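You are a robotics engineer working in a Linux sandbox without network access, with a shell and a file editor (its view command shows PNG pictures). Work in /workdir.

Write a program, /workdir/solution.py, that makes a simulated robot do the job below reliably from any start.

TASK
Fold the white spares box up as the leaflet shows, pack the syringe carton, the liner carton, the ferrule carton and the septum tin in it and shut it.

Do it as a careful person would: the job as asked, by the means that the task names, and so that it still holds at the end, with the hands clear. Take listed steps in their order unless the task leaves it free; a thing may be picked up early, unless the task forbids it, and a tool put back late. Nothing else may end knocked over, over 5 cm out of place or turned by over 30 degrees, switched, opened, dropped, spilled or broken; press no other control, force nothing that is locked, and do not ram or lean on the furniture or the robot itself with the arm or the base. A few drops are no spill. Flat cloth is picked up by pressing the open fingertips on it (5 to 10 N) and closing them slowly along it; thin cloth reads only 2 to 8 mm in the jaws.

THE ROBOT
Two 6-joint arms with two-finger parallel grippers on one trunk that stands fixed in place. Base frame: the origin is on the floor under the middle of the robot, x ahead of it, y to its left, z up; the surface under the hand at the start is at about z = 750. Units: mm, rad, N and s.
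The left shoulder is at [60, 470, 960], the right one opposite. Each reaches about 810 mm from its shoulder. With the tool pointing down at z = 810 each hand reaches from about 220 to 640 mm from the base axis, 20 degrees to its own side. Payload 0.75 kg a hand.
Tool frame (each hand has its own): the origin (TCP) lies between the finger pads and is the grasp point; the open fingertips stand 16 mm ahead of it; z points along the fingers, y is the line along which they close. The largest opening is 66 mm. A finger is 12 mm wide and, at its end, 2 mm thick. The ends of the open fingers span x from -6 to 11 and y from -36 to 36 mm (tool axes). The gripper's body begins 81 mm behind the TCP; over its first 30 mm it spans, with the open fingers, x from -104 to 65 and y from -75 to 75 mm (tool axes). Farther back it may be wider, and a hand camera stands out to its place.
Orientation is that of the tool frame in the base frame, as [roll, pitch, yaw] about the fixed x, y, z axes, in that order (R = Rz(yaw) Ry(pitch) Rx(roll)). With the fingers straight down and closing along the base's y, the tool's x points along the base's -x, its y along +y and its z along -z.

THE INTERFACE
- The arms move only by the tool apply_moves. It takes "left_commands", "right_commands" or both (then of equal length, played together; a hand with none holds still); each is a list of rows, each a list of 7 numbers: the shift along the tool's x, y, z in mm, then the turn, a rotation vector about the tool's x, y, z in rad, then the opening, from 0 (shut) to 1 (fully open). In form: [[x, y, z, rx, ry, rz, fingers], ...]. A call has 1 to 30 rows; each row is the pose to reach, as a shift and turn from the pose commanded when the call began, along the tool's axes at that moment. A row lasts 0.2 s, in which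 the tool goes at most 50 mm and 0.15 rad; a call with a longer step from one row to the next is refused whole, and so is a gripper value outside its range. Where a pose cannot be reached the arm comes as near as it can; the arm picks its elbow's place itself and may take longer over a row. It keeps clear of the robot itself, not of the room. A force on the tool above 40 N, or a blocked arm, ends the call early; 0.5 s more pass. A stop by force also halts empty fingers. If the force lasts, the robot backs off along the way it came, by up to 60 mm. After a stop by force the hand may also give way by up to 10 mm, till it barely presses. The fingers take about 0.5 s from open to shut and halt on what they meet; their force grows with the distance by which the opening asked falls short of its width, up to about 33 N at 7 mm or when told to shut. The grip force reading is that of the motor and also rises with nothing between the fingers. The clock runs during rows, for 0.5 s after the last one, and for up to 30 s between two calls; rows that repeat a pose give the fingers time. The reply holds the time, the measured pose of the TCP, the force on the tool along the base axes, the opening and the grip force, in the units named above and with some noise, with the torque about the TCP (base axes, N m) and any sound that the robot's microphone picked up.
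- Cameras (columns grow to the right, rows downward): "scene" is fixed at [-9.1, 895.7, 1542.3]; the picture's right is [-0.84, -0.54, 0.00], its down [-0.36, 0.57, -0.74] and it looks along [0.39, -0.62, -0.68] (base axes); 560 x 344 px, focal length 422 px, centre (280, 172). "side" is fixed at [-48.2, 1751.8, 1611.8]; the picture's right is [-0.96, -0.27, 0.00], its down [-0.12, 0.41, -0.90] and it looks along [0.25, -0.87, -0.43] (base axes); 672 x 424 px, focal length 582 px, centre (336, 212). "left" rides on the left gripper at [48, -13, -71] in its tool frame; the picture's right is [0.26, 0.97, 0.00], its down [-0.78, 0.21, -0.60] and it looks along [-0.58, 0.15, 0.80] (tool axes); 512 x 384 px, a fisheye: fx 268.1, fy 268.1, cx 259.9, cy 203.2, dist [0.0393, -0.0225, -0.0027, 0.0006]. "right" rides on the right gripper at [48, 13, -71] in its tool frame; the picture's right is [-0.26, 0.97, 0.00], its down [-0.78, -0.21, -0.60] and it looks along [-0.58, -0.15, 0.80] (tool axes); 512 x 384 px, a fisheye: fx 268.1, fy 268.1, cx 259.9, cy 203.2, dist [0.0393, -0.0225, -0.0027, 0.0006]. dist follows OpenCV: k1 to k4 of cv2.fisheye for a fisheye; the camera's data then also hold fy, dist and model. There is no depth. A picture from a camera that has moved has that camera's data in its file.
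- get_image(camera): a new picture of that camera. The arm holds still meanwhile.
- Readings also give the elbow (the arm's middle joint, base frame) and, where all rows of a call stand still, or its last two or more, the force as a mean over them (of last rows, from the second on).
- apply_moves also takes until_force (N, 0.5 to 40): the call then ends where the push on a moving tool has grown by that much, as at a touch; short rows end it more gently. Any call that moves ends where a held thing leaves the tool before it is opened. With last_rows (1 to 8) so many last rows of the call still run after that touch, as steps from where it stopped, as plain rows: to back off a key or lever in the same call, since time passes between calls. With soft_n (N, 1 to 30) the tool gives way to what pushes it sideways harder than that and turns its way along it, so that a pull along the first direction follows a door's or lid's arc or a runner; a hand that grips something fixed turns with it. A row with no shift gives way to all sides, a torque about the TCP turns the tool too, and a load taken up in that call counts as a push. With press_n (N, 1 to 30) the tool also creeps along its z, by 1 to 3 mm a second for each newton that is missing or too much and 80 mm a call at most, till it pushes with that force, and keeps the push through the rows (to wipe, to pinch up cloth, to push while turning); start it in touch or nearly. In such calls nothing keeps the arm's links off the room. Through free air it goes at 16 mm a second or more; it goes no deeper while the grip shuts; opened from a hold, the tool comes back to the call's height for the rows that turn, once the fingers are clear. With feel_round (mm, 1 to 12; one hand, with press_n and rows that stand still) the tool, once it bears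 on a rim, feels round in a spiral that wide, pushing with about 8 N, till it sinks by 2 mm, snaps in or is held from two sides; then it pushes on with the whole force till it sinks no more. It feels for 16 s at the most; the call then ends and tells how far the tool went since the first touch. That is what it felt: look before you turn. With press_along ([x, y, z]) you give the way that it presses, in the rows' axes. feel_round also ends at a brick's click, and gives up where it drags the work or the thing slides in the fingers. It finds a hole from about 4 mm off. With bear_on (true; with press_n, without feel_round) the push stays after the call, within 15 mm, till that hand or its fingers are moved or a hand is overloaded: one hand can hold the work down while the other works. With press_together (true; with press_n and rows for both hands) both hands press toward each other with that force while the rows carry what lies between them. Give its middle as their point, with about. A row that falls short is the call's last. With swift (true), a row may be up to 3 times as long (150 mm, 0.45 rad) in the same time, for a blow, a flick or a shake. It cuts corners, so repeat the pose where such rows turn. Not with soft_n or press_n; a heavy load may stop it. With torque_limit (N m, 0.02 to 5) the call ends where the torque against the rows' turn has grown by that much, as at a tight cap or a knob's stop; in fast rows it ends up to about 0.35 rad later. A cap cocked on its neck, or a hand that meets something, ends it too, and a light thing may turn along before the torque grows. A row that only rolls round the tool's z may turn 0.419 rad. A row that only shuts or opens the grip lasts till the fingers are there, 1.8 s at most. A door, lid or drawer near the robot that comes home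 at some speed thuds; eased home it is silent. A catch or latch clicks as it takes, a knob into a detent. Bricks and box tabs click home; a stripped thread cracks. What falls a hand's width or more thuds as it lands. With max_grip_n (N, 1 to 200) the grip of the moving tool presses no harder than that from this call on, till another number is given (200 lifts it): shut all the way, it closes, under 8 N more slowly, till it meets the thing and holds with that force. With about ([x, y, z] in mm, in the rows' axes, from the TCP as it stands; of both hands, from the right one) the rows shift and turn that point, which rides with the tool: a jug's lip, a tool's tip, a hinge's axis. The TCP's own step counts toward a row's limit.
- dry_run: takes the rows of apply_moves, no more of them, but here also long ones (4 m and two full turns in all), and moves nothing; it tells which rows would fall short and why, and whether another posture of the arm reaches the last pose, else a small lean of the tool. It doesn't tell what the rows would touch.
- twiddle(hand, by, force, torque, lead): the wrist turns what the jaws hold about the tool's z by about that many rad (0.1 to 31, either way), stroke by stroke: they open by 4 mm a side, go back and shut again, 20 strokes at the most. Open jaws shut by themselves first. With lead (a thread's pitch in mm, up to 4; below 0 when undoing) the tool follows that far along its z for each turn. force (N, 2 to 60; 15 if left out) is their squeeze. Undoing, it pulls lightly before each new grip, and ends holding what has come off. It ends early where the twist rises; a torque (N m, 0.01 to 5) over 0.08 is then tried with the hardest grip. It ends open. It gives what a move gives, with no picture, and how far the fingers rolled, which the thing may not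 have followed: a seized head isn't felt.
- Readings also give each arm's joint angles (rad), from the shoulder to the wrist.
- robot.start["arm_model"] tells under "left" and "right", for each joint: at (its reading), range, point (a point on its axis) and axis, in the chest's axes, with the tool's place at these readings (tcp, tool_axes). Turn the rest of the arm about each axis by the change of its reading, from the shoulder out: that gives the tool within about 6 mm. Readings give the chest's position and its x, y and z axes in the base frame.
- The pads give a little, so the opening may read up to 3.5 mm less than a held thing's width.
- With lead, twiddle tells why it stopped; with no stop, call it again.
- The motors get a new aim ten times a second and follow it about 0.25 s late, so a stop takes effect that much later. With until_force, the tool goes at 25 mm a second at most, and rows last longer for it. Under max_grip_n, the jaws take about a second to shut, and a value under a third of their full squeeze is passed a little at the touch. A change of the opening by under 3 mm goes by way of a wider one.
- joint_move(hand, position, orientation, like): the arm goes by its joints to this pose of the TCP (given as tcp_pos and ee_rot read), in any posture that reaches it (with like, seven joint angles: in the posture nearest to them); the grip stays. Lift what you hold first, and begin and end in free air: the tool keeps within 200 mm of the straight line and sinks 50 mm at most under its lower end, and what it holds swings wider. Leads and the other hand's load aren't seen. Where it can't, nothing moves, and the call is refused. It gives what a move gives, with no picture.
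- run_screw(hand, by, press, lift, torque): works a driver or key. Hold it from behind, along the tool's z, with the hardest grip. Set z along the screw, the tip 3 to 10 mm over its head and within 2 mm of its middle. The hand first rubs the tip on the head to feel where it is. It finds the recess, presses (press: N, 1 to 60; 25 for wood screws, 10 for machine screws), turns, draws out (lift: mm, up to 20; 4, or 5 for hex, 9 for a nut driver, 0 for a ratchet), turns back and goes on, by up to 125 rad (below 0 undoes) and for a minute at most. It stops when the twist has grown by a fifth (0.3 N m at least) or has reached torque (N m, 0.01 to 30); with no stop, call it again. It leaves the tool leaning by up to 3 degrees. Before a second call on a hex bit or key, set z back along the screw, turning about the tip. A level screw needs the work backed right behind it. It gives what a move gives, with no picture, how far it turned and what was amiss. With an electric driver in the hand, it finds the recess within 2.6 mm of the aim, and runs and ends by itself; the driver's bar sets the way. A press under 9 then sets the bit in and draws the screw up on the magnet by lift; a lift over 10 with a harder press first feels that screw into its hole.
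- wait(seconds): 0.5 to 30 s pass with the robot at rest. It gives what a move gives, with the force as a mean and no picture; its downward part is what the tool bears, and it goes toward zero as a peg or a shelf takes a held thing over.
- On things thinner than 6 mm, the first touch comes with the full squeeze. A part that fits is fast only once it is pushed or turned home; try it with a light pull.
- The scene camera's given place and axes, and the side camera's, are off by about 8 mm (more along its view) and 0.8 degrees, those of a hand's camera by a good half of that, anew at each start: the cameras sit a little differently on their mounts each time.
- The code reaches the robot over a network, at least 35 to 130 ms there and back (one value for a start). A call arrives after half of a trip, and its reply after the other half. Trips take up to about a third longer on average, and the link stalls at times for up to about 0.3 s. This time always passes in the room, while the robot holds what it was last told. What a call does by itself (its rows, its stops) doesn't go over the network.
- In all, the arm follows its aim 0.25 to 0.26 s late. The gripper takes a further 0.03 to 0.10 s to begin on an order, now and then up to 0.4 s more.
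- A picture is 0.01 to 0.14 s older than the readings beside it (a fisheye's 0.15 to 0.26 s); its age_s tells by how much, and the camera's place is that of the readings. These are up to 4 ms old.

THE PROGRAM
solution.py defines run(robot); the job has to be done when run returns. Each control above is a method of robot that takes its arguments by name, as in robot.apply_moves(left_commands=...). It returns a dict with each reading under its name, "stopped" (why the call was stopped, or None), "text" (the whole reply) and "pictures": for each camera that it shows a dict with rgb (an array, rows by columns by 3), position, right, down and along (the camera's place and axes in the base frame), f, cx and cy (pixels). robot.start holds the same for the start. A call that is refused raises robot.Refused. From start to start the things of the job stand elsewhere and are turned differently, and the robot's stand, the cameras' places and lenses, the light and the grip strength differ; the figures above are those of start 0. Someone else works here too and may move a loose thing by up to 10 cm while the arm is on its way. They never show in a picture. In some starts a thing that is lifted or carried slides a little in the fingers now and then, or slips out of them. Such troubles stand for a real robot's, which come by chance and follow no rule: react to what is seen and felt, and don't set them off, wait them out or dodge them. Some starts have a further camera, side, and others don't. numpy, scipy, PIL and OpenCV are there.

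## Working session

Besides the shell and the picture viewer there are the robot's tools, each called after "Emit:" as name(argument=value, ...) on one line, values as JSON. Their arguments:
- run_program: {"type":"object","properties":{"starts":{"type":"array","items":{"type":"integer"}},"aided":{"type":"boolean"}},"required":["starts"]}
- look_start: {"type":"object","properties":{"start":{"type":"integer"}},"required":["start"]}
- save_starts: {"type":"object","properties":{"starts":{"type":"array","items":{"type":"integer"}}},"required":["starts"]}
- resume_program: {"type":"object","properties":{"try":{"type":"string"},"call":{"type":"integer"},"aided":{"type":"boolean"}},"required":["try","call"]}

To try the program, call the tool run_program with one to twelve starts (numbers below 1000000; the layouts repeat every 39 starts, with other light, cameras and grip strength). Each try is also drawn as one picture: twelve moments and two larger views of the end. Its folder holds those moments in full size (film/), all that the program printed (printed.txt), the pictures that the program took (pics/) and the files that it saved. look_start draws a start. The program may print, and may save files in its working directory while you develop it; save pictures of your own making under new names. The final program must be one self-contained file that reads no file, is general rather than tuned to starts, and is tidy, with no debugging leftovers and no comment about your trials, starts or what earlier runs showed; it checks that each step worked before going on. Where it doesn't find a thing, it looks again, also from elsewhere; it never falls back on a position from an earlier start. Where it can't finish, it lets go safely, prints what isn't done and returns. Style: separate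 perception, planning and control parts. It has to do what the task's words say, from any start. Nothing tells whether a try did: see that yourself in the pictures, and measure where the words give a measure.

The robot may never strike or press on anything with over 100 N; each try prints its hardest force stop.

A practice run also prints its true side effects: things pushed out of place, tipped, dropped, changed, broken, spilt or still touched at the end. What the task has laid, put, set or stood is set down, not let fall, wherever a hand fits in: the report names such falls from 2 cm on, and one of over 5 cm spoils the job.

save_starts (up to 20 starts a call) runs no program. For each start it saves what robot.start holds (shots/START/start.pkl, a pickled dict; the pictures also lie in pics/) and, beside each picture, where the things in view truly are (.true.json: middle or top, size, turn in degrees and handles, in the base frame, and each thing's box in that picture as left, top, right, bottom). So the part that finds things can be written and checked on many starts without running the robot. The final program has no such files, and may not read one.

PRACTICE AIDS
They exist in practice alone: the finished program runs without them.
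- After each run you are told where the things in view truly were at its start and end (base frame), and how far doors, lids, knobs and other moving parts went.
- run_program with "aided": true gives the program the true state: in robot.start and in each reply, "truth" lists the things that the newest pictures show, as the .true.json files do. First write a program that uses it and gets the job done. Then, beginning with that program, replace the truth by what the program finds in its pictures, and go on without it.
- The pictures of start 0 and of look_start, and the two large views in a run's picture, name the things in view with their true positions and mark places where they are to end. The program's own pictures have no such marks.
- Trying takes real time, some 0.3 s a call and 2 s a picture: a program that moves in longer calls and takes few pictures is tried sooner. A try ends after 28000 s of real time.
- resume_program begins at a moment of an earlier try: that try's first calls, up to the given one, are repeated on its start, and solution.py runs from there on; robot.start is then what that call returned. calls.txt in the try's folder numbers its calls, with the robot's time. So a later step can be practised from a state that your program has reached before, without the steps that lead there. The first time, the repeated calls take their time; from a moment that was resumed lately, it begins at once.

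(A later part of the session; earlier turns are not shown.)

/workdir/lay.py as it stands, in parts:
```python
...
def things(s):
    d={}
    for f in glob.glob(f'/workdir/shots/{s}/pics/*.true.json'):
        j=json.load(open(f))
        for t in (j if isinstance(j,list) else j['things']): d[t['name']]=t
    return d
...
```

```bash
cd /workdir && cat src/d_see.py src/e_arm.py src/z_dev.py
```

```text
# =====================================================================================
# Perception: one Gaussian belief over the arms' errors, the box's place and its folds
# =====================================================================================

class Belief:
    def __init__(self):
        self.x, self.P, self.at = np.zeros(0), np.zeros((0, 0)), {}

    def add(self, name, sigma):
        n, k = len(self.x), len(sigma)
        self.at[name] = np.arange(n, n + k)
        self.x = np.r_[self.x, np.zeros(k)]
        self.P = np.pad(self.P, (0, k))
        self.reset(name, 0.0, sigma)

    def reset(self, name, mean, sigma):
        i = self.at[name]
        self.x[i] = mean
        self.P[i, :] = self.P[:, i] = 0
        self.P[i, i] = np.square(sigma)

    def loosen(self, name, sigma):
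        i = self.at[name]
        self.P[i, i] += np.square(sigma)

    def __getitem__(self, name):
        return self.x[self.at[name]]

    def sigma(self, name):
        return np.sqrt(np.diag(self.P)[self.at[name]])

    def solve(self, x, J, residual, noise, reach):
        """A robust step from x: the new mean, its covariance and the measurements' weights."""
        prior = np.linalg.inv(self.P)
        new, weight = x, np.ones(len(residual))
        for _ in range(6):
            w = weight / noise**2
            H = prior + J.T @ (J * w[:, None])
            new = x + np.linalg.solve(H, J.T @ (w * residual) - prior @ (x - self.x))
            weight = 1 / (1 + ((residual - J @ (new - x)) / reach)**2)**2
        P = np.linalg.inv(H)
        return new, (P + P.T) / 2, weight


class HandEye:
    """How a hand and its camera truly lie, given the readings: joint offsets, sag and mount."""

    def __init__(self, belief, chain, side):
        self.belief, self.chain, self.side = belief, chain, side
        s = 1 if side == "left" else -1
        axes = [[s * 0.2568, -0.7751, -0.5773], [0.9665, s * 0.206, s * 0.1532], [0, -0.5973, 0.802]]
        self.mount = pose(Rotation.from_matrix(axes).as_matrix(), (48.1, -s * 12.85, -71.1))
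        belief.add(side + " joints", [0.01, 0.012, 0.012, 0.04, 0.04, 0.04, 0.002, 0.003])
        belief.add(side + " base", [3, 3, 1.5])
        belief.add(side + " mount", [2.2, 2.2, 5, 0.005, 0.005, 0.005])

    def loads(self, q):
        """Gravity's torque (N m) on the shoulder and the elbow."""
        elbow, wrist, turns = self.chain.frames(q)
        ahead = turns[0][:, 0]
        hand = wrist + 70 * turns[5][:, 2]
        outer = 7.4 * (elbow + wrist) / 2 + 6.9 * hand
        about_elbow = (outer - 14.3 * elbow) @ ahead
        about_shoulder = about_elbow + 18.2 * (elbow - self.chain.shoulder) @ ahead
        return vec(about_shoulder, about_elbow) / 1000

    def _terms(self, q):
        """The joints' errors for each unknown."""
        terms = np.eye(6, 8)
        terms[1, 6], terms[2, 7] = self.loads(q) - (6.0, 2.6)
        return terms

    def tool(self, q, x=None):
        """The tool's true pose at the read joints q."""
        x, at = self.belief.x if x is None else x, self.belief.at
        return pose(None, x[at[self.side + " base"]]) @ self.chain.forward(q + self._terms(q) @ x[at[self.side + " joints"]])

    def joints(self, T, near):
        """The joints that are read when the tool truly has the pose T; None out of reach."""
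        q = self.chain.inverse(pose(None, -self.belief[self.side + " base"]) @ T, near)
        return None if q is None else q - self._terms(q) @ self.belief[self.side + " joints"]

    def camera(self, q, x):
        """The poses of the tool and its camera at the read joints q."""
        at = self.belief.at
        tool = self.tool(q, x) @ from_six(x[at["play"]])
        return tool, tool @ self.mount @ from_six(x[at[self.side + " mount"]])

    def twists(self, q, x):
        """For each block of unknowns the camera's twists about the base's origin."""
        tool, camera = self.camera(q, x)
        return {self.side + " joints": self.chain.jacobian(q, np.zeros(3)) @ self._terms(q),
                self.side + " base": np.eye(6, 3), "play": own_twists(tool), self.side + " mount": own_twists(camera)}


def own_twists(T):
    """Twists about the base's origin of shifts along and turns about a frame's own axes."""
    R, p = T[:3, :3], T[:3, 3]
    return np.block([[R, np.cross(p, R.T).T], [np.zeros((3, 3)), R]])


class Marks:
    """Short pieces of the creases, slots and cut edges of the blank."""

    def __init__(self, piece=19.0):
        rows = []
        for k, (name, p) in enumerate(PANELS.items()):
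            joined = [c for c in PANELS.values() if c.parent == name] + ([p] if p.parent else [])
            for a, b, n in zip(p.outline, np.roll(p.outline, -1, 0), p.normals):
                crease = next((c for c in joined if max(abs((e - c.hinge[:2]) @ c.outward[:2]) for e in (a, b)) < 0.1), None)
                length = np.linalg.norm(b - a)
                if (crease is None or crease is p) and length > 12:
                    cuts = np.linspace(2 / length, 1 - 2 / length, max(1, round(length / piece)) + 1)
                    rows += [(k, crease is p, *(a + (b - a) * s), *(a + (b - a) * t), *n) for s, t in zip(cuts, cuts[1:])]
        rows = np.array(rows, float)
        self.panel, self.crease = rows[:, 0].astype(int), rows[:, 1] > 0
        self.a, self.b, self.normal = (np.c_[rows[:, i:i + 2], np.zeros(len(rows))] for i in (2, 4, 6))
        self.parent = np.array([NAMES.index(PANELS[NAMES[k]].parent or "floor") for k in self.panel])
        self.carried = np.array([[carried_by(h, NAMES[k]) for h in HINGES] for k in self.panel])

    def seen_from(self, poses, eye):
        """Ends of every piece as it shows from a point, the width of its dark line (0: a plain edge)
        and whether the other panels leave it in sight."""
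        stack = np.array([poses[n] for n in NAMES])
        R, origin = stack[self.panel, :3, :3], stack[self.panel, :3, 3]
        a, b, out = (np.einsum("nij,nj->ni", R, v) for v in (self.a + Z * CARD / 2, self.b + Z * CARD / 2, self.normal))
        a, b = a + origin, b + origin
        to_eye = eye - (a + b) / 2
        to_eye /= np.linalg.norm(to_eye, axis=1)[:, None]
        own, other = R[:, :, 2], stack[self.parent, :3, 2]
        faces, other_faces, cut_faces = ((v * to_eye).sum(1) for v in (own, other, out))
        inside = self.crease & (faces > 0) & (other_faces > 0)
        outside = self.crease & (faces <= 0) & (other_faces <= 0)
        dark_cut = ~self.crease & (cut_faces > 0.35)
        middle = (own + other) / np.maximum(1 + (own * other).sum(1), 0.5)[:, None]
        rim = np.cross(b - a, to_eye)
        rim *= (np.sign((rim * out).sum(1)) / np.linalg.norm(rim, axis=1))[:, None]
        shift = np.where(self.crease[:, None], rim, own * np.sign(faces)[:, None])
        shift[inside], shift[outside], shift[dark_cut] = middle[inside], -0.8 * middle[outside], 0
        a, b = a + shift * CARD / 2, b + shift * CARD / 2
        width = np.where(inside, 5.0, np.where(dark_cut, CARD * cut_faces, 0.0))
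        grazing = (np.abs(faces) < 0.12) | (outside & ((own * other).sum(1) > 0.9))
        return a, b, width, ~(hidden(a, eye, poses) | hidden(b, eye, poses) | grazing)


def hidden(points, eye, poses, margin=1.5):
    """Which points have a panel between them and the eye."""
    covered = np.zeros(len(points), bool)
    distance = np.linalg.norm(points - eye, axis=1)
    for name, panel in PANELS.items():
        back = inv(poses[name] @ pose(None, Z * CARD / 2))
        p, e = apply(back, points), apply(back, eye)
        share = p[:, 2] / (p[:, 2] - e[2] + 1e-9)
        hit = p + share[:, None] * (e - p)
        covered |= (share * distance > 3) & (share < 1) & (np.abs(p[:, 2]) > 0.4) & (panel.outside(hit[:, :2]) < margin)
    return covered


class EdgeImage:
    """Responses of a picture to dark lines and plain edges, across given pieces of line."""

    STEP = 0.5

    def __init__(self, view):
        self.view = view
        rgb = view.rgb.astype(np.float32)
        self.log = np.log(rgb + 8)
        bright = np.percentile(rgb.max(2), 85)
        dark = ndimage.binary_opening(rgb.max(2) < 0.36 * bright, iterations=3)
        clear = ~ndimage.binary_dilation(dark, iterations=4)
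        clear[:3], clear[-3:], clear[:, :3], clear[:, -3:] = False, False, False, False
        self.clear = clear.astype(np.float32)

    def respond(self, line, normal, width, reach):
        """line: pixels along each piece. Gives the offsets and the response at each of them."""
        pad = 20
        offsets = np.arange(-np.ceil(reach / self.STEP) - pad, np.ceil(reach / self.STEP) + pad + 1) * self.STEP
        px = line[:, :, None, :] + offsets[None, None, :, None] * normal[:, None, None, :]
        strips = self.view.sample(self.log, px)
        profile = 0.5 * (strips.mean(1) + np.median(strips, 1))
        grey = profile.mean(2)
        tint = profile - grey[..., None]
        response = np.zeros(grey.shape)
        scale = np.where(width > 0, np.clip(np.round(0.8 * width) / 2, 1.0, 4.0), 0.0)
        for s in np.unique(scale):
            k, sigma = scale == s, max(s, 1.0) / self.STEP
            if s > 0:
                response[k] = 2.5 * sigma**2 * ndimage.gaussian_filter1d(grey[k], sigma, 1, order=2)
            else:
                slope, hue = (ndimage.gaussian_filter1d(v[k], sigma, 1, order=1) for v in (grey, tint))
                response[k] = 2.0 * sigma * np.sqrt(slope**2 + 4 * (hue**2).sum(2))
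        response *= self.view.sample(self.clear, px).min(1) > 0.99
        return offsets[pad:-pad], response[:, pad:-pad]


def best_peaks(offsets, response, spread, floor):
    """For each row the likeliest peak, given how far from zero it may lie: offset and height."""
    left, here, right = response[:, :-2], response[:, 1:-1], response[:, 2:]
    peak = (here > left) & (here >= right) & (here > floor) & (left > 0) & (right > 0)
    score = peak * np.sqrt(np.clip(here, 0, 8 * floor)) * np.exp(-0.5 * (offsets[1:-1] / spread[:, None])**2)
    rows, k = np.arange(len(score)), score.argmax(1)
    a, b, c = left[rows, k], here[rows, k], right[rows, k]
    fine = 0.5 * (a - c) / np.minimum(a - 2 * b + c, -1e-9)
    found = score[rows, k] > 0.01 * np.sqrt(floor)
    return np.where(found, offsets[k + 1] + fine * (offsets[1] - offsets[0]), 0.0), b * found


class Tracker:
    """Fits the jointed model of the box and the fingers' outline to the hand cameras' pictures."""

    PLAY = [0.3, 0.3, 0.3, 0.002, 0.002, 0.002]

    def __init__(self, chains):
        self.belief = Belief()
        self.eyes = {side: HandEye(self.belief, chain, side) for side, chain in chains.items()}
        self.belief.add("play", self.PLAY)
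        self.belief.add("box", [1, 1, 1, 1, 1, 1])
        self.belief.add("folds", np.full(len(HINGES), 1e-3))
        self.marks = Marks()
        self.used = None

    # ---- state

    def floor(self, x=None):
        b = (self.belief.x if x is None else x)[self.belief.at["box"]]
        return pose(_rz(b[5]), b[:3] + Z * TABLE_Z) @ from_six(vec(0, 0, 0, b[3], b[4], 0))

    def angles(self, x=None):
        return dict(zip(HINGES, np.degrees((self.belief.x if x is None else x)[self.belief.at["folds"]])))

    def poses(self, x=None):
        return panel_poses(self.floor(x), self.angles(x))

    def place_box(self, x, y, yaw, mm, deg):
        self.belief.reset("box", [x, y, 0, 0, 0, np.radians(yaw)], [mm, mm, 0.7, 1e-3, 1e-3, np.radians(deg)])

    def box_may_move(self, mm, deg):
        self.belief.loosen("box", [mm, mm, 0, 0, 0, np.radians(deg)])

    def expect(self, hinge, angle, spread):
        i = self.belief.at["folds"][HINGES.index(hinge)]
        self.belief.x[i] = np.radians(angle)
        self.belief.P[i, :] = self.belief.P[:, i] = 0
        self.belief.P[i, i] = np.radians(spread)**2

    # ---- measurements

    def _joints(self, view, side, near):
        eye = self.eyes[side]
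        return eye.chain.inverse(view.T @ inv(eye.mount), near)

    def _slopes(self, view, camera, points, normal):
        """Change of each point's pixel, along its normal, for a twist of the point (n x 6)."""
        base = view.project(points, camera)
        g = np.stack([((view.project(points + 0.01 * e, camera) - base) * normal).sum(1) for e in (X, Y, Z)], 1) / 0.01
        return np.c_[g, np.cross(points, g)]

    def _predict(self, view, side, q, x):
        """The pieces in sight: pixels along them, normals, dark widths, pixels per mm and the Jacobian."""
        eye, at, m = self.eyes[side], self.belief.at, self.marks
        camera, poses = eye.camera(q, x)[1], self.poses(x)
        a, b, width, visible = m.seen_from(poses, camera[:3, 3])
        line = view.project(a[:, None] + (b - a)[:, None] * np.linspace(0.03, 0.97, 9)[None, :, None], camera)
        along = line[:, -1] - line[:, 0]
        length = np.linalg.norm(along, axis=1) + 1e-9
        normal = np.c_[-along[:, 1], along[:, 0]] / length[:, None]
        centre = line[:, 4]
        visible &= (length > 6) & (line.min((1, 2)) > 0) & (centre[:, 0] < view.width) & (centre[:, 1] < view.height)
        slopes = self._slopes(view, camera, (a + b) / 2, normal)
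        zoom = np.linalg.norm(slopes[:, :3], axis=1)
        apart = centre[None] - centre[:, None]
        across, lengthwise = (np.abs((apart * v[:, None]).sum(2)) for v in (normal, along / length[:, None]))
        rival = (np.abs(normal @ normal.T) > 0.95) & (lengthwise < 0.55 * length[:, None]) & visible[None]
        rival &= across < np.maximum(3.5, 1.6 * width * zoom)[:, None]
        np.fill_diagonal(rival, False)
        visible &= ~rival.any(1)
        J = np.zeros((len(a), len(x)))
        for block, twists in eye.twists(q, x).items():
            J[:, at[block]] = -slopes @ twists
        box = own_twists(poses["floor"])
        box[:3, :3] = np.eye(3)
        J[:, at["box"]] = slopes @ box
        for k, name in enumerate(HINGES):
            axis, point = poses[name][:3, :3] @ PANELS[name].axis, apply(poses[name], PANELS[name].hinge)
            J[:, at["folds"][k]] = m.carried[:, k] * (slopes @ np.r_[np.cross(point, axis), axis])
        k = np.flatnonzero(visible)
        return k, line[k], normal[k], width[k] * zoom[k], zoom[k], J[k]

    def see_box(self, view, side, near):
        """Takes in one picture of the box; gives the share of the expected edges that were found."""
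        belief = self.belief
        belief.reset("play", 0.0, self.PLAY)
        image, q = EdgeImage(view), self._joints(view, side, near)
        x, P, share = belief.x.copy(), belief.P, 0.0
        for doubt in (1, 0.6, 0.35, 0.2, 0.1, 0.04, 0):
            k, line, normal, width, zoom, J = self._predict(view, side, q, x)
            clear = view.sample(image.clear, line).min(1) > 0.99
            if clear.sum() < 6:
                return 0.0
            noise = np.hypot(np.where(width > 0, 0.5, 0.7), 0.45 * zoom)
            before, now = (np.sqrt(((J @ C) * J).sum(1)) for C in (belief.P, P))
< truncated lines 304-310 >
...k], trust[ok], reach[ok])
            share = (weight > 0.5).sum() / clear.sum()
        belief.x, belief.P = x, P
        self.used = (k[ok], line[ok], normal[ok], offset[ok], weight, line[clear & ~ok])
        return share

    def see_fingers(self, view, side, opening):
        """Finds how the camera sits on its mount from the outline of the open fingers."""
        belief, eye = self.belief, self.eyes[side]
        at = belief.at[side + " mount"]
        grey = view.rgb.astype(np.float32).mean(2)
        x, P, good = belief.x.copy(), belief.P, 0
        for spread in (9, 5, 2.5, 1.2, 0.8):
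            camera = eye.mount @ from_six(x[at])
            ends, centres = [], []
            for s in (-1, 1):
                corners = finger_corners(opening, s)
                seen = apply(inv(camera), corners)
                hull = cv2.convexHull((seen[:, :2] / seen[:, 2:]).astype(np.float32), returnPoints=False).ravel()
                for i, j in zip(hull, np.roll(hull, 1)):
                    if abs(i - j) == 4 or (abs(i - j) == 2 and max(i, j) < 4):
                        for t in np.linspace(0.1, 0.9, 6) if abs(i - j) == 4 else (0.3, 0.5, 0.7):
                            ends.append([corners[i] + (corners[j] - corners[i]) * (t + d) for d in (-0.03, 0, 0.03)])
                            centres.append(corners.mean(0))
            ends = np.array(ends)
            line = view.project(ends, camera)
            normal = (line[:, 2] - line[:, 0]) @ [[0, 1], [-1, 0]]
            normal *= (np.sign(((line[:, 1] - view.project(centres, camera)) * normal).sum(1))
                       / np.linalg.norm(normal, axis=1))[:, None]
            offsets = np.arange(-3 * spread - 3, 3 * spread + 3.1, 0.25)
            profile = view.sample(grey, line[:, :, None] + offsets[None, None, :, None] * normal[:, None, None]).mean(1)
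            response = ndimage.gaussian_filter1d(profile, 3, 1, order=1) * (np.roll(profile, 10, 1) < 75)
            offset, height = best_peaks(offsets, response, np.full(len(line), 1.5 * spread), 3.0)
            ok = height > 0
            J = np.zeros((len(line), len(x)))
            J[:, at] = -self._slopes(view, camera, ends[:, 1], normal) @ own_twists(camera)
            x, P, weight = belief.solve(x, J[ok], offset[ok], np.full(ok.sum(), 0.3 + 0.1 * spread), 1.2 * spread)
            good = (weight > 0.6).sum() / len(line)
        if good > 0.7:
            belief.x, belief.P = x, P
        return good > 0.7

    def find_blank(self, view, side, near):
        """Searches a picture for the creases of the flat blank; gives how clearly they stand out."""
        camera = self.eyes[side].camera(self._joints(view, side, near), self.belief.x)[1]
        cell, corner = 2.0, vec(0, -300)
        grid = np.stack(np.meshgrid(np.arange(420), np.arange(580), indexing="ij"), -1) * cell + corner
        px = view.project(np.dstack([grid, np.full(grid.shape[:2], TABLE_Z + CARD)]), camera)
        image = EdgeImage(view)
        grey, clear = view.sample(image.log.mean(2), px), view.sample(image.clear, px) > 0.99
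        rough = ndimage.uniform_filter(np.abs(grey - ndimage.gaussian_filter(grey, 3)), 11)
        best = (-np.inf,)
        pieces = [(a[:2], b[:2]) for a, b, c in zip(self.marks.a, self.marks.b, self.marks.crease) if c]
        for yaw in np.arange(-45, 60, 1.5):
            turn = rot(Z, yaw)[:2, :2]
            level = cv2.getRotationMatrix2D((290, 210), -yaw, 1.0)
            score = 0
            g, ok = (cv2.warpAffine(v.astype(np.float32), level, (580, 420), borderValue=0) for v in (grey, clear & (rough < 0.06)))
            for axis in (0, 1):
                sigma = [5.0, 5.0]
                sigma[axis] = 1.5
                ridge = np.clip(ndimage.gaussian_filter(g, sigma, order=[2 * (axis == 0), 2 * (axis == 1)]), -0.006, 0.006)
                ridge = ndimage.maximum_filter1d(ridge * ndimage.minimum_filter(ok > 0.99, 7), 3, axis)
                template = np.zeros((151, 341), np.float32)
                for a, b in pieces:
                    if abs(a[axis] - b[axis]) < 1:
                        cv2.line(template, *[tuple(np.round(e[::-1] / cell + (170, 75)).astype(int)) for e in (a, b)], 1.0)
                score = score + cv2.filter2D(ridge.astype(np.float32), -1, template, borderType=cv2.BORDER_CONSTANT)
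            i, j = np.unravel_index(score.argmax(), score.shape)
            place = corner + cell * (vec(210, 290) + turn @ (vec(i, j) - (210, 290)))
            best = max(best, (float(score[i, j]), *place, yaw))
        self.place_box(*best[1:], 4.0, 1.5)
        return best[0]


# =====================================================================================
# Control: true poses become rows, with the joints' lag and the wanted push allowed for
# =====================================================================================

class Trouble(Exception):
    """A step that cannot go on as planned."""


class Step:
    """A pose for the tool to pass, with the fingers' opening in mm (None: as before)."""

    def __init__(self, T, opening=None):
        self.T, self.opening = T, opening


class Arm:
    """One arm. Friction keeps each joint short of its command, by an amount that is learnt on the way."""

    def __init__(self, start, side, chain, eye):
        self.side, self.chain, self.eye = side, chain, eye
        self.read(start)
        self.command = chain.forward(self.q)
        self.aim = Step(self.pose, FULL_OPENING)
        self.q_aim, self.way, self.learnt = self.q.copy(), np.zeros(6), np.zeros((2, 6))

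    def read(self, reply):
        T = pose(Rotation.from_euler("xyz", reply[self.side + "_ee_rot"]).as_matrix(), reply[self.side + "_tcp_pos"])
        rough = np.array(reply[self.side + "_joint angles"])[Chain.USED]
        fine = self.chain.inverse(T, rough)
        self.q = fine if fine is not None and np.abs(fine - rough).max() < 0.02 else rough
        self.width = reply[self.side + "_grip_width"]
        self.squeeze = reply[self.side + "_gripper_force"]

    @property
    def pose(self):
        return self.eye.tool(self.q)

    def _shares(self):
        return np.array([1 + self.way, 1 - self.way]) / 2

    def lag(self, q):
        """By how much (rad) each joint stays off its command, for the way in which it last moved."""
        weight = self.eye.loads(q)[0]
        usual = np.array([[-2.5, 4, -6, -3, 0, -3], [2.2, 6.5 * weight, 8, 3, 6, 3]]) / 1000
        return ((usual + self.learnt) * self._shares()).sum(0)

    def learn(self, gain):
        self.learnt += gain * self._shares() * np.clip(self.q - self.q_aim, -0.015, 0.015)

    def sample(self, steps, speed, turn):
        """Steps for single rows, at speed mm and turn degrees a second at the most."""
        rows, last = [], self.aim
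        for step in steps:
            opening = last.opening if step.opening is None else step.opening
            move = to_six(inv(last.T) @ step.T)
            seconds = max(np.linalg.norm(move[:3]) / speed, np.degrees(np.linalg.norm(move[3:])) / turn)
            n = max(1, int(np.ceil(seconds / 0.2 - 1e-6)))
            rows += [Step(blend(last.T, step.T, t), last.opening + t * (opening - last.opening))
                     for t in np.arange(1, n + 1) / n]
            last = rows[-1]
        return rows

    def commands(self, steps):
        """The poses to command and the openings, one for each step."""
        planned, q = [], self.q_aim
        for step in steps:
            q = self.eye.joints(step.T, q)
            if self.chain.margin(q) < 0.01:
                raise Trouble(f"the {self.side} arm cannot reach {step.T[:3, 3].round()}")
            planned.append(q)
        out = []
        for step, q in zip(steps, planned):
            self.way = np.clip(self.way + (q - self.q_aim) / 0.0015, -1, 1)
            out.append((self.chain.forward(q - self.lag(q)), step.opening))
            self.q_aim, self.aim = q, step
        return out


class Robot:
    """Both arms and their cameras."""

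    def __init__(self, robot):
        self.robot = robot
        chains = {side: Chain(robot.start, side) for side in ("left", "right")}
        self.tracker = Tracker(chains)
        self.arms = {side: Arm(robot.start, side, chains[side], self.tracker.eyes[side]) for side in chains}
        self.left, self.right = self.arms["left"], self.arms["right"]
        self.reply = robot.start

    def _took(self, reply):
        self.reply = reply
        for arm in self.arms.values():
            arm.read(reply)

    def _play(self, plans, **options):
        """Sends each arm's commanded poses, in calls of at most 30 rows."""
        length = max(len(p) for p in plans.values())
        plans = {arm: p + p[-1:] * (length - len(p)) for arm, p in plans.items()}
        rows = {arm: [] for arm in plans}
        for k in range(length):
            before = {arm: (p[k - 1] if k else (arm.command, p[0][1])) for arm, p in plans.items()}
            moves = [to_six(inv(before[arm][0]) @ p[k][0]) for arm, p in plans.items()]
            n = int(max(max(np.linalg.norm(m[:3]) / 46, np.linalg.norm(m[3:]) / 0.14) for m in moves)) + 1
            for arm, p in plans.items():
                rows[arm] += [(blend(before[arm][0], p[k][0], t), p[k][1]) for t in np.arange(1, n + 1) / n]
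        total = len(next(iter(rows.values())))
        for part in np.array_split(np.arange(total), -(-total // 30)):
            call = {arm.side + "_commands": [[*map(float, to_six(inv(arm.command) @ r[k][0])),
                                              float(np.clip(r[k][1] / FULL_OPENING, 0, 1))] for k in part]
                    for arm, r in rows.items()}
            self._took(self.robot.apply_moves(**call, **options))
            for arm, r in rows.items():
                arm.command = r[part[-1]][0]
            if self.reply["stopped"]:
                for arm in rows:
                    arm.command, arm.q_aim, arm.aim = arm.chain.forward(arm.q), arm.q, Step(arm.pose, arm.aim.opening)
                raise Trouble(self.reply["stopped"])
            for line in self.reply["text"].split("\n"):
                if "out of reach" in line:
                    raise Trouble(line)

    def move(self, arm, steps, speed=150, turn=35, rest=0, **options):
        self.move_both({arm: steps}, speed, turn, rest, **options)

    def move_both(self, paths, speed=150, turn=35, rest=0, **options):
        plans = {}
        for arm, steps in paths.items():
            rows = arm.sample(steps, speed, turn)
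            plans[arm] = arm.commands(rows + rows[-1:] * rest)
        self._play(plans, **options)

    def travel(self, arm, steps, speed=200, turn=38, rest=1, **options):
        """A move that ends in free air, where the joints' lag shows."""
        self.move(arm, steps, speed, turn, rest, **options)
        arm.learn(0.5)

    def jump(self, arm, T):
        """Goes to a pose by the joints, which also makes the commanded pose known."""
        q = arm.eye.joints(T, arm.q)
        arm.command = arm.chain.forward(q)
        self._took(self.robot.joint_move(hand=arm.side, position=arm.command[:3, 3].tolist(),
                                         orientation=Rotation.from_matrix(arm.command[:3, :3]).as_euler("xyz").tolist(),
                                         like=np.insert(q, 2, 0.0).tolist()))
        arm.q_aim, arm.aim = q, Step(T, arm.aim.opening)

    def picture(self, camera):
        return View(self.robot.get_image(camera=camera)["pictures"][camera])


import pickle, time, sys
np.set_printoptions(suppress=True, linewidth=200)
class Logged:
    def __init__(s, robot):
        s._r = robot; s.start = robot.start; s.Refused = robot.Refused; s.log = [('start', {}, robot.start)]; s.truth = {}; s.n = 0
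        s.take(robot.start)
    def take(s, r):
        for t in r.get('truth') or []:
            s.truth[t['name'].replace('white spares box', 'box').replace('box ', '')] = (s.n, t)
    def __getattr__(s, k):
        f = getattr(s._r, k)
        def g(**a):
            r = f(**a); s.n += 1; s.log.append((k, a, r)); s.take(r); return r
        return g
    def save(s): pickle.dump(s.log, open('log.pkl', 'wb'))
SHORT = {'left side': 'side_l', 'right side': 'side_r', 'front wall': 'front', 'wall top': 'top', 'inner wall': 'inner', 'back wall': 'back', 'lid': 'lid', 'lid flap': 'flap',
         'left lid wing': 'wing_l', 'right lid wing': 'wing_r', 'left front ear': 'ear_lf', 'left back ear': 'ear_lb', 'right front ear': 'ear_rf', 'right back ear': 'ear_rb'}
def tr_str(L):
    b = L.truth.get('box'); s = f"{b[1]['centre']} y{b[1]['yaw']:.0f} t{b[1]['tilt']}".replace('.0', '') if b and b[0] == L.n else '-'
    return s + ' ' + ' '.join(f"{SHORT[k]}={t['now']:.0f}" for k, (n, t) in L.truth.items() if k in SHORT and n == L.n and abs(t['now']) > 0.4)
def grip(point, z, y, local=(2.6, 0, TIP)):
    z = unit(z); y = unit(np.asarray(y, float) - z * (z @ y)); R = np.c_[np.cross(y, z), y, z]
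    return pose(R, np.asarray(point, float) - R @ local)
def say(R, arm, tag=''):
    B = R.tracker.floor(); T = inv(B) @ arm.pose; A = inv(B) @ arm.aim.T
    tips = [apply(T, (2.6, s * arm.width / 2, TIP)).round(1) for s in (-1, 1)]
    print(R.robot.n, tag, *tips, 'err', (apply(T, (0, 0, TIP)) - apply(A, (0, 0, TIP))).round(1), np.degrees(to_six(T @ inv(A))[3:]).round(1), 'w', arm.width, 'g', arm.squeeze, 'F', np.round(R.reply[arm.side + '_wrist_force']), '|', tr_str(R.robot), *[l for l in R.reply['text'].split('\n') if 'sound' in l or 'hear' in l])
def calibrate(R):
    tr, L = R.tracker, R.left; st = R.robot.start
    v = View(st['pictures']['left']); print('fingers', tr.see_fingers(v, 'left', L.width), tr.see_fingers(View(st['pictures']['right']), 'right', R.right.width))
    R.jump(L, grip((370, 300, 1000), (-.3, 0, -1), Y))
    R.move(L, [L.aim], rest=1)
    v = R.picture('left'); print(tr.find_blank(v, 'left', L.q)); tr.box_may_move(6, 1); print(tr.see_box(v, 'left', L.q)); tr.box_may_move(20, 3)
    for p, z, y in (((0, 60, 130), (-.4, 0, -1), Y), ((-20, 0, 90), (0, -.3, -1), (-1, 0.5, 0)), ((20, 0, 90), (0, .4, -1), X), ((0, -30, 90), (0, 0, -1), (.5, 1, 0))):
        R.travel(L, [Step(tr.floor() @ grip(p, z, y))], rest=2); print(round(tr.see_box(R.picture('left'), 'left', L.q), 2), ((L.q-L.q_aim)*1000).round(0), L.way)
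    print(tr.belief['box'].round(3))
def run(robot):
    L = Logged(robot); R = Robot(L)
    try: experiment(R)
    except Trouble as e: print('TROUBLE', e)
    finally: L.save()
import os
START = int(os.getcwd().split('start')[-1].split('_')[0]) if 'start' in os.getcwd() else 0
V = START // 39
LONG = {v: k for k, v in SHORT.items()}
def true_angle(R, h):
    t = R.robot.truth.get(LONG[h]); return t[1]['now'] if t else 0.0
def hinge_frame(name, along=0.0):
    """x outward, z up, origin on the crease at the card's top face."""
    p = PANELS[name]
    return pose(np.c_[p.outward, np.cross(Z, p.outward), Z], p.hinge + Z * CARD / 2 + along * np.cross(Z, p.outward))
```

```bash
cd /workdir && cat exp/e5.py exp/e7.py mock.py mk show dev.py lay.py
```

```text
def experiment(R):
    sys.stdout = open('more.txt', 'w', buffering=1)
    calibrate(R); tr, L = R.tracker, R.left
    def go(T, w=None, d=0, tag='', free=False, quiet=False, **k):
        Ts = T if isinstance(T, list) else [T]
        (R.travel if free else R.move)(L, [Step(pose(None,-Z*d) @ B @ t, w) for t in Ts], **k)
        if not quiet: say(R, L, tag)
    def now(h='side_l'): return R.robot.truth[[k for k in SHORT if SHORT[k] == h][0]][1]['now']
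    def look(p=(-100, 0, 110), mm=8):
        R.travel(L, [Step(B @ grip(p, -Z, X), 66)]); tr.box_may_move(mm, 2)
        v = R.picture('left')
        for h in ('side_l', 'ear_lf'): tr.expect(h, now(h), 1.5)
        s = tr.see_box(v, 'left', L.q); say(R, L, f'LOOK {s:.2f} true {now():.1f} {now("ear_lf"):.1f}')
        return tr.floor()
    B = tr.floor()
    def pinch(xin, w, roll):
        return grip((xin, 0, CARD), rot(Y, roll) @ -Z, X, (2.6, w / 2, TIP))
    d, r0 = 4.0, -3.0
    for attempt in range(3):
        go(pinch(-81, 66, -2.5), 66, -25, free=True, quiet=True)
        go(pinch(-81, 66, -2.5), 66, -10, free=True, speed=40, quiet=True)
        go(pinch(-81, 66, r0), 66, d, rest=1, speed=20, quiet=True)
        go(pinch(-81, 62, r0), 54, d, rest=3)
        R.move(L, [Step(pose(None, -Z * d) @ B @ pinch(-81, 62, r), 54 - 0.15 * r) for r in (10, 20, 30, 42)], rest=1, turn=25); say(R, L)
        go(pinch(-81, 62, 42), 66, d - 8, rest=2, quiet=True)
        go(grip((-100, 0, 100), rot(Y, 30) @ -Z, X), 66, quiet=True)
        B = look()
        if now() > 10: break
    H = vec(-91.5, 0, CARD / 2)
    def along(th, r, tool, off=0, w=0, y=0):
        u, n = vec(-cos(th), 0, sin(th)), vec(sin(th), 0, cos(th))
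        return grip(H + r * u + off * n + y * Y, (cos(tool), 0, -sin(tool)), (sin(tool), 0, cos(tool)), (2.6, -w / 2, TIP))
    def take():
        a = now(); t = float(np.clip(a, 45, 135))
        if a < 40:
            go(along(5, 70, t, 0, 30), 30, -15, free=True, quiet=True)
            go(along(5, 65, t, 0, 30), 30, free=True, speed=60, quiet=True)
            go(along(7, 44, t, 0, 30), 30, speed=60)
            go(along(25, 38, t, 0, 30), 30, speed=60, quiet=True)
            go(along(45, 33, t), 0, speed=30, rest=3)
        else:
            go(along(a, 90, t), 24, free=True, quiet=True)
            go(along(a, 33, t), 24, speed=60, quiet=True)
            go(along(a, 33, t), 0, rest=3, quiet=True)
        return t
    def fold(t, A, tag=''):
        go([along(x, 33, x) for x in np.linspace(t, A, 8)[1:]], 0, rest=1, tag=f'fold {A} {tag}')
    def leave(A):
        go(along(A, 33, A), 24, rest=2)
        go(along(A, 90, A), 24, quiet=True)
    t = take(); fold(t, 135)
    if V == 0:      # creep, repeats
        def slow():
            R.move(L, [Step(B @ along(x, 33, x, w=0), 0) for x in (130, 120, 110, 100)]); go(along(100, 33, 100), 14, rest=2)
            go([along(x, 33, x, w=0) for x in (90, 80, 70, 66)], 14, turn=15, rest=2, tag='slow')
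            go(along(68, 90, 68), 14, quiet=True)
        slow(); B = look()
        t = take(); fold(t, 135)
        R.robot.wait(seconds=30); slow(); B = look()
        t = take()
        for k in range(4): fold(t, 135); fold(135, 60); t = 60
        fold(60, 135); slow(); B = look()
        R.robot.wait(seconds=30); say(R, L)
    if V == 1:      # stiffness against weight
        fold(135, 70); leave(70); B = look()
        t = take()
        for th, up in ((t, 30), (t, 50), (t, 70), (t, 90), (t, 120), (t, 150), (t + 20, 150), (t + 40, 150), (t + 20, 150), (t, 150)):
            go(along(th, 33, th), 0, -up, rest=3, speed=40, quiet=True); R.picture('scene'); say(R, L, f'lift {th} {up}')
        go(along(t, 33, t), 0, 0, rest=2, speed=40); go(along(t, 33, t), 50, rest=2); go(along(t, 90, t), 50); B = look(mm=15)
    if V == 2:      # flat crease
        def top(th, r, tilt, w):
            u, n = vec(-cos(th), 0, sin(th)), vec(sin(th), 0, cos(th))
            return grip(H + r * u - n * CARD / 2, (cos(tilt), 0, -sin(tilt)), (sin(tilt), 0, cos(tilt)), (2.6, -w / 2, TIP))
        R.move(L, [Step(B @ top(135, 33, a, w), w) for a, w in ((130, 10), (120, 25), (105, 45), (95, 60))], rest=1); say(R, L)
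        for th in (150, 160, 168, 175):
            go(top(th, 33, 88, 60), 60, rest=1, speed=30, tag=f'press {th}')
        R.picture('left')
        go([top(th, 33, 88, 60) for th in (160, 140, 120, 100, 80)], 60, speed=40)
        go(top(80, 90, 88, 60), 60, quiet=True); B = look(mm=12)
        R.robot.wait(seconds=10); say(R, L)
    if V == 3:      # ear on the standing side
        fold(135, 70); leave(70); B = look()
        a = now()
        def ear(e, r):
            P = panel_poses(np.eye(4), {'side_l': a, 'ear_lf': e})['ear_lf']
            return P @ grip((-91.5 - r, -113, CARD / 2), X, Z)
        go(ear(0, 90), 24, free=True, quiet=True); go(ear(0, 30), 24, speed=60, quiet=True); go(ear(0, 30), 0, rest=3)
        for e in (10, 25, 45, 70, 100, 130):
            go([ear(x, 30) for x in (e - 10, e - 5, e)], 0, rest=1, tag=f'ear {e}')
        go(ear(130, 30), 24, rest=2); go(ear(130, 90), 24); B = look(mm=15)
def experiment(R):
    sys.stdout = open('more.txt', 'w', buffering=1)
    calibrate(R); tr, L = R.tracker, R.left
    def look(T):
        R.travel(L, [Step(T, 66)], max_grip_n=200); tr.box_may_move(8, 2)
        v = R.picture('left')
        for h in HINGES: tr.expect(h, true_angle(R, h), 1)
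        tr.see_box(v, 'left', L.q)
    tests = [('wing_l', 4, -1, 10, 0), ('flap', 4, -1, 14, 0), ('ear_lf', 4, -1, 0, 5), ('ear_rf', 3, -1, 8, 0), ('inner', 4, -1, 0, 7), ('side_r', 4, -1, 12, 0), ('side_l', 4, -2, 0, 6)]
    for name, depth, r0, g, over in tests:
        out = []
        n = PANELS[name].length + (6.8 if name == 'inner' else 0); xin = -min(7, 63 - n); w = n - xin + 3
        F = lambda: tr.floor() @ hinge_frame('top' if name == 'inner' else name)
        s = 1 if (F()[:3, 0] @ (-1, .8, 0)) < 0 else -1
        def pinch(w, roll, d): return pose(None, -Z * d) @ H @ grip((xin, 0, 0), rot(Y, -roll) @ -Z, s * X, (2.6, -s * w / 2, TIP))
        def st():
            T = inv(H) @ L.pose; a, b = (apply(T, (2.6, k * s * L.width / 2, TIP)) for k in (1, -1))
            ang = true_angle(R, name) + (true_angle(R, 'top') if name == 'inner' else 0)
            return f"[{ang:.0f}d w{L.width:.1f} g{L.squeeze:.0f} z{a[2]:.1f},{b[2]:.1f} F{np.linalg.norm(R.reply['left_wrist_force']):.0f}]"
        try:
            H = F(); look(pinch(w, 0, -80)); H = F()
            R.travel(L, [Step(pinch(w, r0, -20), w)]); R.travel(L, [Step(pinch(w, r0, -6))], speed=40)
            R.move(L, [Step(pinch(w, r0, 1.5))], speed=20, rest=1)
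            z0 = apply(inv(H) @ L.pose, (2.6, -s * L.width / 2, TIP))[2]; d = depth - z0
            R.move(L, [Step(pinch(w, r0, d))], speed=20, rest=1); out.append(st())
            c = 0 if g else w - 3 - over
            R._play({L: [(L.commands([Step(pinch(w - 3, r0, d), c)])[0])] * 5}, **({'max_grip_n': g} if g else {})); out.append(st())
            w = L.width
            for roll in (3, 8, 15, 25, 42):
                R.move(L, [Step(pinch(w, roll, d))], turn=20); out.append(st())
        except Trouble as e: out.append(str(e)[:90])
        print(name, depth, r0, g, over, *out)
        R.move(L, [Step(pose(None, Z * 12) @ L.aim.T, 66)], rest=2, max_grip_n=200)
        R.move(L, [Step(pose(None, Z * 80) @ L.aim.T, 66)])
        look(pinch(w, 0, -100)); print('    rest', tr_str(R.robot))
"""Kinematic smoke test: python3 mock.py START"""
import sys, os, pickle, copy, json, glob
import numpy as np
sys.path.insert(0, '/workdir'); from lay import things
S = int(sys.argv[1]); os.makedirs(f'/tmp/mock_start{S}', exist_ok=True); os.chdir(f'/tmp/mock_start{S}')
g = {'__name__': 'sol'}; exec(compile(open('/workdir/solution.py').read(), 'solution.py', 'exec'), g)
Rotation = g['Rotation']; st = pickle.load(open(f'/workdir/shots/{S % 39}/start.pkl', 'rb')); TH = things(S % 39)
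class Mock:
    class Refused(Exception): pass
    def __init__(s):
        s.start = st; s.ch = {h: g['Chain'](st, h) for h in ('left', 'right')}
        s.q = {h: np.array(st[h + '_joint angles'])[g['Chain'].USED] for h in s.ch}; s.w = {h: 66. for h in s.ch}; s.t = 0; s.n = 0
        st['truth'] = list(TH.values())
    def reply(s):
        s.n += 1; r = {'stopped': None, 'text': '', 'clock': s.t, 'truth': list(TH.values()), 'pictures': st['pictures']}
        for h in s.ch:
            T = s.ch[h].forward(s.q[h])
            r.update({h + '_tcp_pos': T[:3, 3].tolist(), h + '_ee_rot': Rotation.from_matrix(T[:3, :3]).as_euler('xyz').tolist(), h + '_joint angles': np.insert(s.q[h], 2, 0).tolist(),
                      h + '_grip_width': max(s.w[h], 2.0), h + '_gripper_force': 10. * (s.w[h] < 2), h + '_wrist_force': [0, 0, 0]})
        return r
    def apply_moves(s, **a):
        for h in s.ch:
            rows = a.get(h + '_commands'); T0 = s.ch[h].forward(s.q[h]); assert rows is None or 1 <= len(rows) <= 30
            for r in rows or []:
                q = s.ch[h].inverse(T0 @ g['from_six'](np.array(r[:6])), s.q[h]); assert q is not None
                if np.abs(q - s.q[h]).max() > 0.6: print('MOCK big joint step', h, (q - s.q[h]).round(2), q.round(2), file=sys.stderr)
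                s.q[h] = q; s.w[h] = r[6] * 66
        s.t += 0.5 + 0.2 * max(len(a.get(h + '_commands') or []) for h in s.ch); return s.reply()
    def joint_move(s, hand, position, orientation, like):
        s.q[hand] = s.ch[hand].inverse(g['pose'](Rotation.from_euler('xyz', orientation).as_matrix(), position), np.array(like)[g['Chain'].USED]); s.t += 3; return s.reply()
    def get_image(s, camera): return {'pictures': st['pictures'], 'truth': list(TH.values())}
    def wait(s, seconds): return s.reply()
    def dry_run(s, **a): return s.reply()
b = TH['white spares box']; T = g['Tracker']
T.see_box = lambda *a, **k: 0.9; T.see_fingers = lambda *a: True
T.find_blank = lambda self, *a: self.place_box(*b['centre'][:2], b['yaw'], 1, 1) or 3.0
m = Mock(); g['run'](m); sys.stdout = sys.__stdout__
print('mock end', round(m.t), 's', m.n, 'calls'); os.system('grep -h TROUBLE more.txt 2>/dev/null; grep -h "cannot reach" more.txt | cut -c1-150')
#!/bin/bash
cd /workdir; cat src/[a-y]_*.py src/z_dev.py exp/$1.py > solution.py; python3 -m py_compile solution.py && echo ok
#!/bin/bash
# show RUN START [first line]
for s in ${2//,/ }; do echo "== $s"; sed -n "${3:-9},\$p" /workdir/runs/$1_start$s/more.txt | sed 's/err \[[^]]*\] \[[^]]*\]//; s/box \[[^]]*\]//; s/  */ /g; s/[a-z_]*=-\?[01] //g; s/[a-z_]*=-\?[01]$//' | cut -c1-${W:-170}; done
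import sys,pickle,json,glob,time
for f in ('a_geom','b_kin','c_model','d_see'): exec(open(f'/workdir/src/{f}.py').read())
from PIL import Image
np.set_printoptions(suppress=True,linewidth=200)
def draw(tr,v,k=2,gain=True):
    im=cv2.resize(v.rgb,None,fx=k,fy=k,interpolation=cv2.INTER_CUBIC)
    P=lambda p:((np.asarray(p)+.5)*k-.5).round().astype(np.int32)
    ks,line,n,off,w,miss=tr.used
    for l,nn,o,ww in zip(line,n,off,w):
        cv2.polylines(im,[P(l[2:-2])],False,(0,200,0) if ww>.5 else (255,0,0))
        if ww<=.5:cv2.line(im,tuple(P(l[4])),tuple(P(l[4]+o*nn)),(255,0,0))
    for l in miss:cv2.polylines(im,[P(l[2:-2])],False,(0,0,255))
    return im
def sheet(ims,n,path='v/a.png'):
    h=max(i.shape[0] for i in ims);w=max(i.shape[1] for i in ims)
    W=np.zeros((h*(-(-len(ims)//n)),w*n,3),np.uint8)
    for k,i in enumerate(ims):W[k//n*h:k//n*h+i.shape[0],k%n*w:k%n*w+i.shape[1]]=i
    Image.fromarray(W).save(path)
def joints(r,h):return np.array(r[h+'_joint angles'])[Chain.USED]
import json,glob,numpy as np
def things(s):
    d={}
    for f in glob.glob(f'/workdir/shots/{s}/pics/*.true.json'):
        j=json.load(open(f))
        for t in (j if isinstance(j,list) else j['things']): d[t['name']]=t
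    return d
if __name__=='__main__':
  for s in range(39):
    d=things(s)
    b=d.get('white spares box');t=d.get('grey picking tray') or {'centre':[0,0],'yaw':0}
    its=[d[k]['centre'][:2] if k in d else None for k in ('syringe carton','liner carton','ferrule carton','septum tin')]
    print(s,[int(v) for v in b['centre'][:2]],int(b['yaw']),'tray',[int(v) for v in t['centre'][:2]],int(t['yaw']),'dL',int(np.hypot(b['centre'][0]-60,b['centre'][1]-470)),'dR',int(np.hypot(b['centre'][0]-60,b['centre'][1]+470)),'itemsL',max([int(np.hypot(p[0]-60,p[1]-470)) for p in its if p]),'R',max([int(np.hypot(p[0]-60,p[1]+470)) for p in its if p]))
```

View /workdir/start0/pics/000_scene.png

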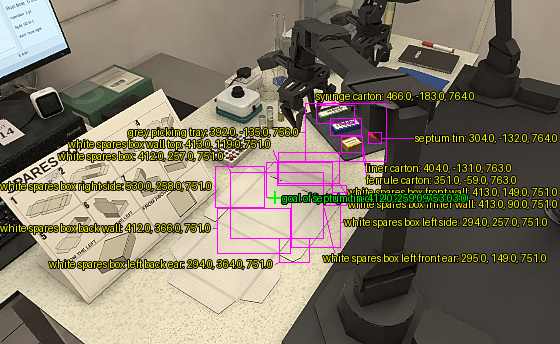

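```bash
cd /workdir && ls v pics start0 start0/pics runs; python3 lay.py; python3 -c "
from lay import things
import json
for k,v in things(0).items(): print(json.dumps(v)[:420])
"
```

```text
pics:

runs:
003_start0
004_start0
004_start3
004_start5
005_start0
006_start0
007_start0
007_start117
007_start156
007_start195
007_start39
007_start78
008_start0
008_start39
008_start78
009_start17
009_start56
010_start134
010_start17
010_start56
010_start95
011_start134
011_start17
011_start56
011_start95
012_start0
013_start0
014_start0

start0:
pics

start0/pics:
000_left.json
000_left.png
000_right.json
000_right.png
000_scene.json
000_scene.png
000_side.json
000_side.png

v:
a.png
b.png
s0_left.png
s0_right.png
s0_scene.png
s0_side.png
scenes0.png
scenes1.png
0 [412, 257] 0 tray [392, -135] -123 dL 411 dR 807 itemsL 768 R 503
1 [455, 260] 32 tray [453, -156] -9 dL 447 dR 830 itemsL 825 R 571
2 [460, 215] -14 tray [447, -97] -84 dL 474 dR 793 itemsL 732 R 609
3 [389, 211] -4 tray [343, -122] -85 dL 418 dR 756 itemsL 692 R 513
4 [398, 273] -10 tray [397, -100] -31 dL 391 dR 816 itemsL 739 R 587
5 [435, 283] 15 tray [474, -102] -14 dL 419 dR 841 itemsL 789 R 628
6 [367, 315] 31 tray [385, -44] 50 dL 343 dR 842 itemsL 693 R 583
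7 [377, 279] 0 tray [417, -46] 99 dL 370 dR 813 itemsL 700 R 641
8 [434, 267] 9 tray [463, -109] -89 dL 425 dR 826 itemsL 758 R 610
9 [392, 211] -6 tray [419, -231] -104 dL 421 dR 757 itemsL 848 R 495
10 [393, 181] -7 tray [418, -131] -101 dL 440 dR 731 itemsL 760 R 548
11 [451, 300] 6 tray [431, -109] 61 dL 426 dR 863 itemsL 775 R 585
12 [348, 249] 2 tray [0, 0] 0 dL 363 dR 774 itemsL 789 R 464
13 [459, 167] 7 tray [411, -211] -160 dL 501 dR 751 itemsL 853 R 501
14 [374, 104] -10 tray [373, -255] -29 dL 482 dR 654 itemsL 871 R 460
15 [431, 269] -7 tray [451, -132] 142 dL 421 dR 826 itemsL 750 R 600
16 [375, 393] 15 tray [347, 1] -101 dL 324 dR 918 itemsL 612 R 587
17 [490, 296] 0 tray [494, -103] 154 dL 463 dR 878 itemsL 762 R 654
18 [346, 263] 9 tray [0, 0] 0 dL 353 dR 786 itemsL 770 R 534
19 [396, 392] 29 tray [470, 14] -17 dL 344 dR 925 itemsL 692 R 716
20 [379, 278] 6 tray [392, -124] 169 dL 372 dR 813 itemsL 749 R 565
21 [472, 215] 1 tray [462, -191] -86 dL 484 dR 799 itemsL 818 R 565
22 [342, 217] -17 tray [406, -138] 10 dL 378 dR 742 itemsL 786 R 533
23 [445, 290] -1 tray [461, -139] 175 dL 425 dR 851 itemsL 800 R 604
24 [341, 173] 29 tray [422, -269] 13 dL 408 dR 701 itemsL 908 R 446
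25 [348, 224] -13 tray [342, -160] -10 dL 378 dR 751 itemsL 779 R 495
26 [415, 230] -12 tray [388, -114] -175 dL 428 dR 784 itemsL 750 R 566
27 [404, 256] -8 tray [462, -119] -27 dL 405 dR 803 itemsL 790 R 616
28 [381, 252] 12 tray [394, -152] 48 dL 388 dR 790 itemsL 792 R 517
29 [484, 197] 1 tray [494, -218] 67 dL 504 dR 790 itemsL 900 R 583
30 [377, 207] -10 tray [385, -136] -93 dL 411 dR 747 itemsL 737 R 528
31 [442, 306] 0 tray [452, -79] -41 dL 415 dR 864 itemsL 739 R 641
32 [481, 277] 8 tray [0, 0] 0 dL 463 dR 857 itemsL 771 R 653
33 [434, 235] 30 tray [395, -126] 176 dL 441 dR 798 itemsL 759 R 565
34 [374, 211] -5 tray [366, -273] -170 dL 407 dR 749 itemsL 889 R 435
35 [484, 242] 11 tray [468, -181] 157 dL 481 dR 828 itemsL 822 R 586
36 [470, 337] 15 tray [481, -57] -138 dL 431 dR 905 itemsL 762 R 639
37 [454, 216] 0 tray [521, -125] -93 dL 468 dR 791 itemsL 812 R 646
38 [356, 263] 3 tray [410, -182] 19 dL 361 dR 790 itemsL 823 R 491
{"name": "white spares box", "centre": [412.0, 257.0, 751.0], "size": [183.0, 163.0, 3.0], "yaw": 0.0, "tilt": 0, "foot_top_z": [750.0, 753.0], "box": [203, 37, 363, 190]}
{"name": "syringe carton", "centre": [466.0, -183.0, 764.0], "size": [135.0, 30.0, 20.0], "yaw": -121.0, "tilt": 0, "foot_top_z": [754.0, 774.0], "box": [-29, 71, 46, 162]}
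{"name": "white spares box inside", "top": [412.0, 259.0, 753.0], "size": [156.0, 126.0], "yaw": 0.0}
{"name": "liner carton", "centre": [404.0, -131.0, 763.0], "size": [92.0, 36.0, 18.0], "yaw": -126.0, "tilt": 0, "foot_top_z": [754.0, 772.0], "box": [-12, 39, 59, 126]}
{"name": "ferrule carton", "centre": [351.0, -59.0, 763.0], "size": [50.0, 36.0, 18.0], "yaw": -119.0, "tilt": 0, "foot_top_z": [754.0, 772.0], "box": [27, 16, 83, 79]}
{"name": "septum tin", "centre": [304.0, -132.0, 764.0], "size": [44.0, 44.0, 20.0], "yaw": -123.0, "tilt": 0, "foot_top_z": [754.0, 774.0], "box": [-4, -8, 46, 49]}
{"name": "grey picking tray", "centre": [392.0, -135.0, 756.0], "size": [190.0, 260.0, 12.0], "yaw": -123.0, "tilt": 0, "foot_top_z": [750.0, 762.0], "box": [-37, -72, 141, 173]}
{"name": "white spares box left side", "centre": [294.0, 257.0, 751.0], "moves": "turns", "axis": [0.0, 1.0, 0.0], "pivot": [321.0, 257.0, 751.0], "now": 0.0, "shut_open": [90.0, 0.0], "box": [227, -5, 372, 72]}
{"name": "white spares box front wall", "centre": [413.0, 149.0, 751.0], "moves": "turns", "axis": [-1.0, 0.0, 0.0], "pivot": [413.0, 176.0, 751.0], "now": -0.0, "shut_open": [90.0, 0.0], "box": [169, 26, 227, 170]}
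{"name": "white spares box left front ear", "centre": [295.0, 149.0, 751.0], "handles": [[305.0, 127.0, 751.0]], "moves": "turns", "axis": [-1.0, 0.0, 0.0], "pivot": [294.0, 179.0, 751.0], "now": -0.0, "shut_open": [90.0, 0.0], "box": [179, -11, 238, 39]}
{"name": "white spares box wall top", "centre": [413.0, 119.0, 751.0], "moves": "turns", "axis": [-1.0, 0.0, 0.0], "pivot": [413.0, 123.0, 751.0], "now": -0.0, "shut_open": [90.0, 0.0], "box": [166, 32, 182, 132]}
{"name": "white spares box inner wall", "centre": [413.0, 90.0, 751.0], "handles": [[413.0, 72.0, 751.0]], "moves": "turns", "axis": [-1.0, 0.0, 0.0], "pivot": [413.0, 116.0, 751.0], "now": -0.0, "shut_open": [90.0, 0.0], "box": [121, 25, 178, 140]}
{"name": "white spares box back wall", "centre": [412.0, 366.0, 751.0], "moves": "turns", "axis": [1.0, 0.0, 0.0], "pivot": [412.0, 339.0, 751.0], "now": -0.0, "shut_open": [90.0, 0.0], "box": [308, 66, 398, 196]}
{"name": "white spares box left back ear", "centre": [294.0, 364.0, 751.0], "handles": [[304.0, 387.0, 751.0]], "moves": "turns", "axis": [1.0, 0.0, 0.0], "pivot": [293.0, 335.0, 751.0], "now": 0.0, "shut_open": [90.0, 0.0], "box": [349, 31, 407, 85]}
{"name": "headspace cap", "centre": [605.0, -64.0, 821.0], "size": [21.0, 22.0, 11.0], "yaw": -90.0, "tilt": 0, "foot_top_z": [815.0, 826.0]}
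{"name": "white spares box right side", "centre": [530.0, 258.0, 751.0], "moves": "turns", "axis": [0.0, -1.0, 0.0], "pivot": [504.0, 258.0, 751.0], "now": 0.0, "shut_open": [90.0, 0.0], "box": [202, 170, 309, 216]}
```

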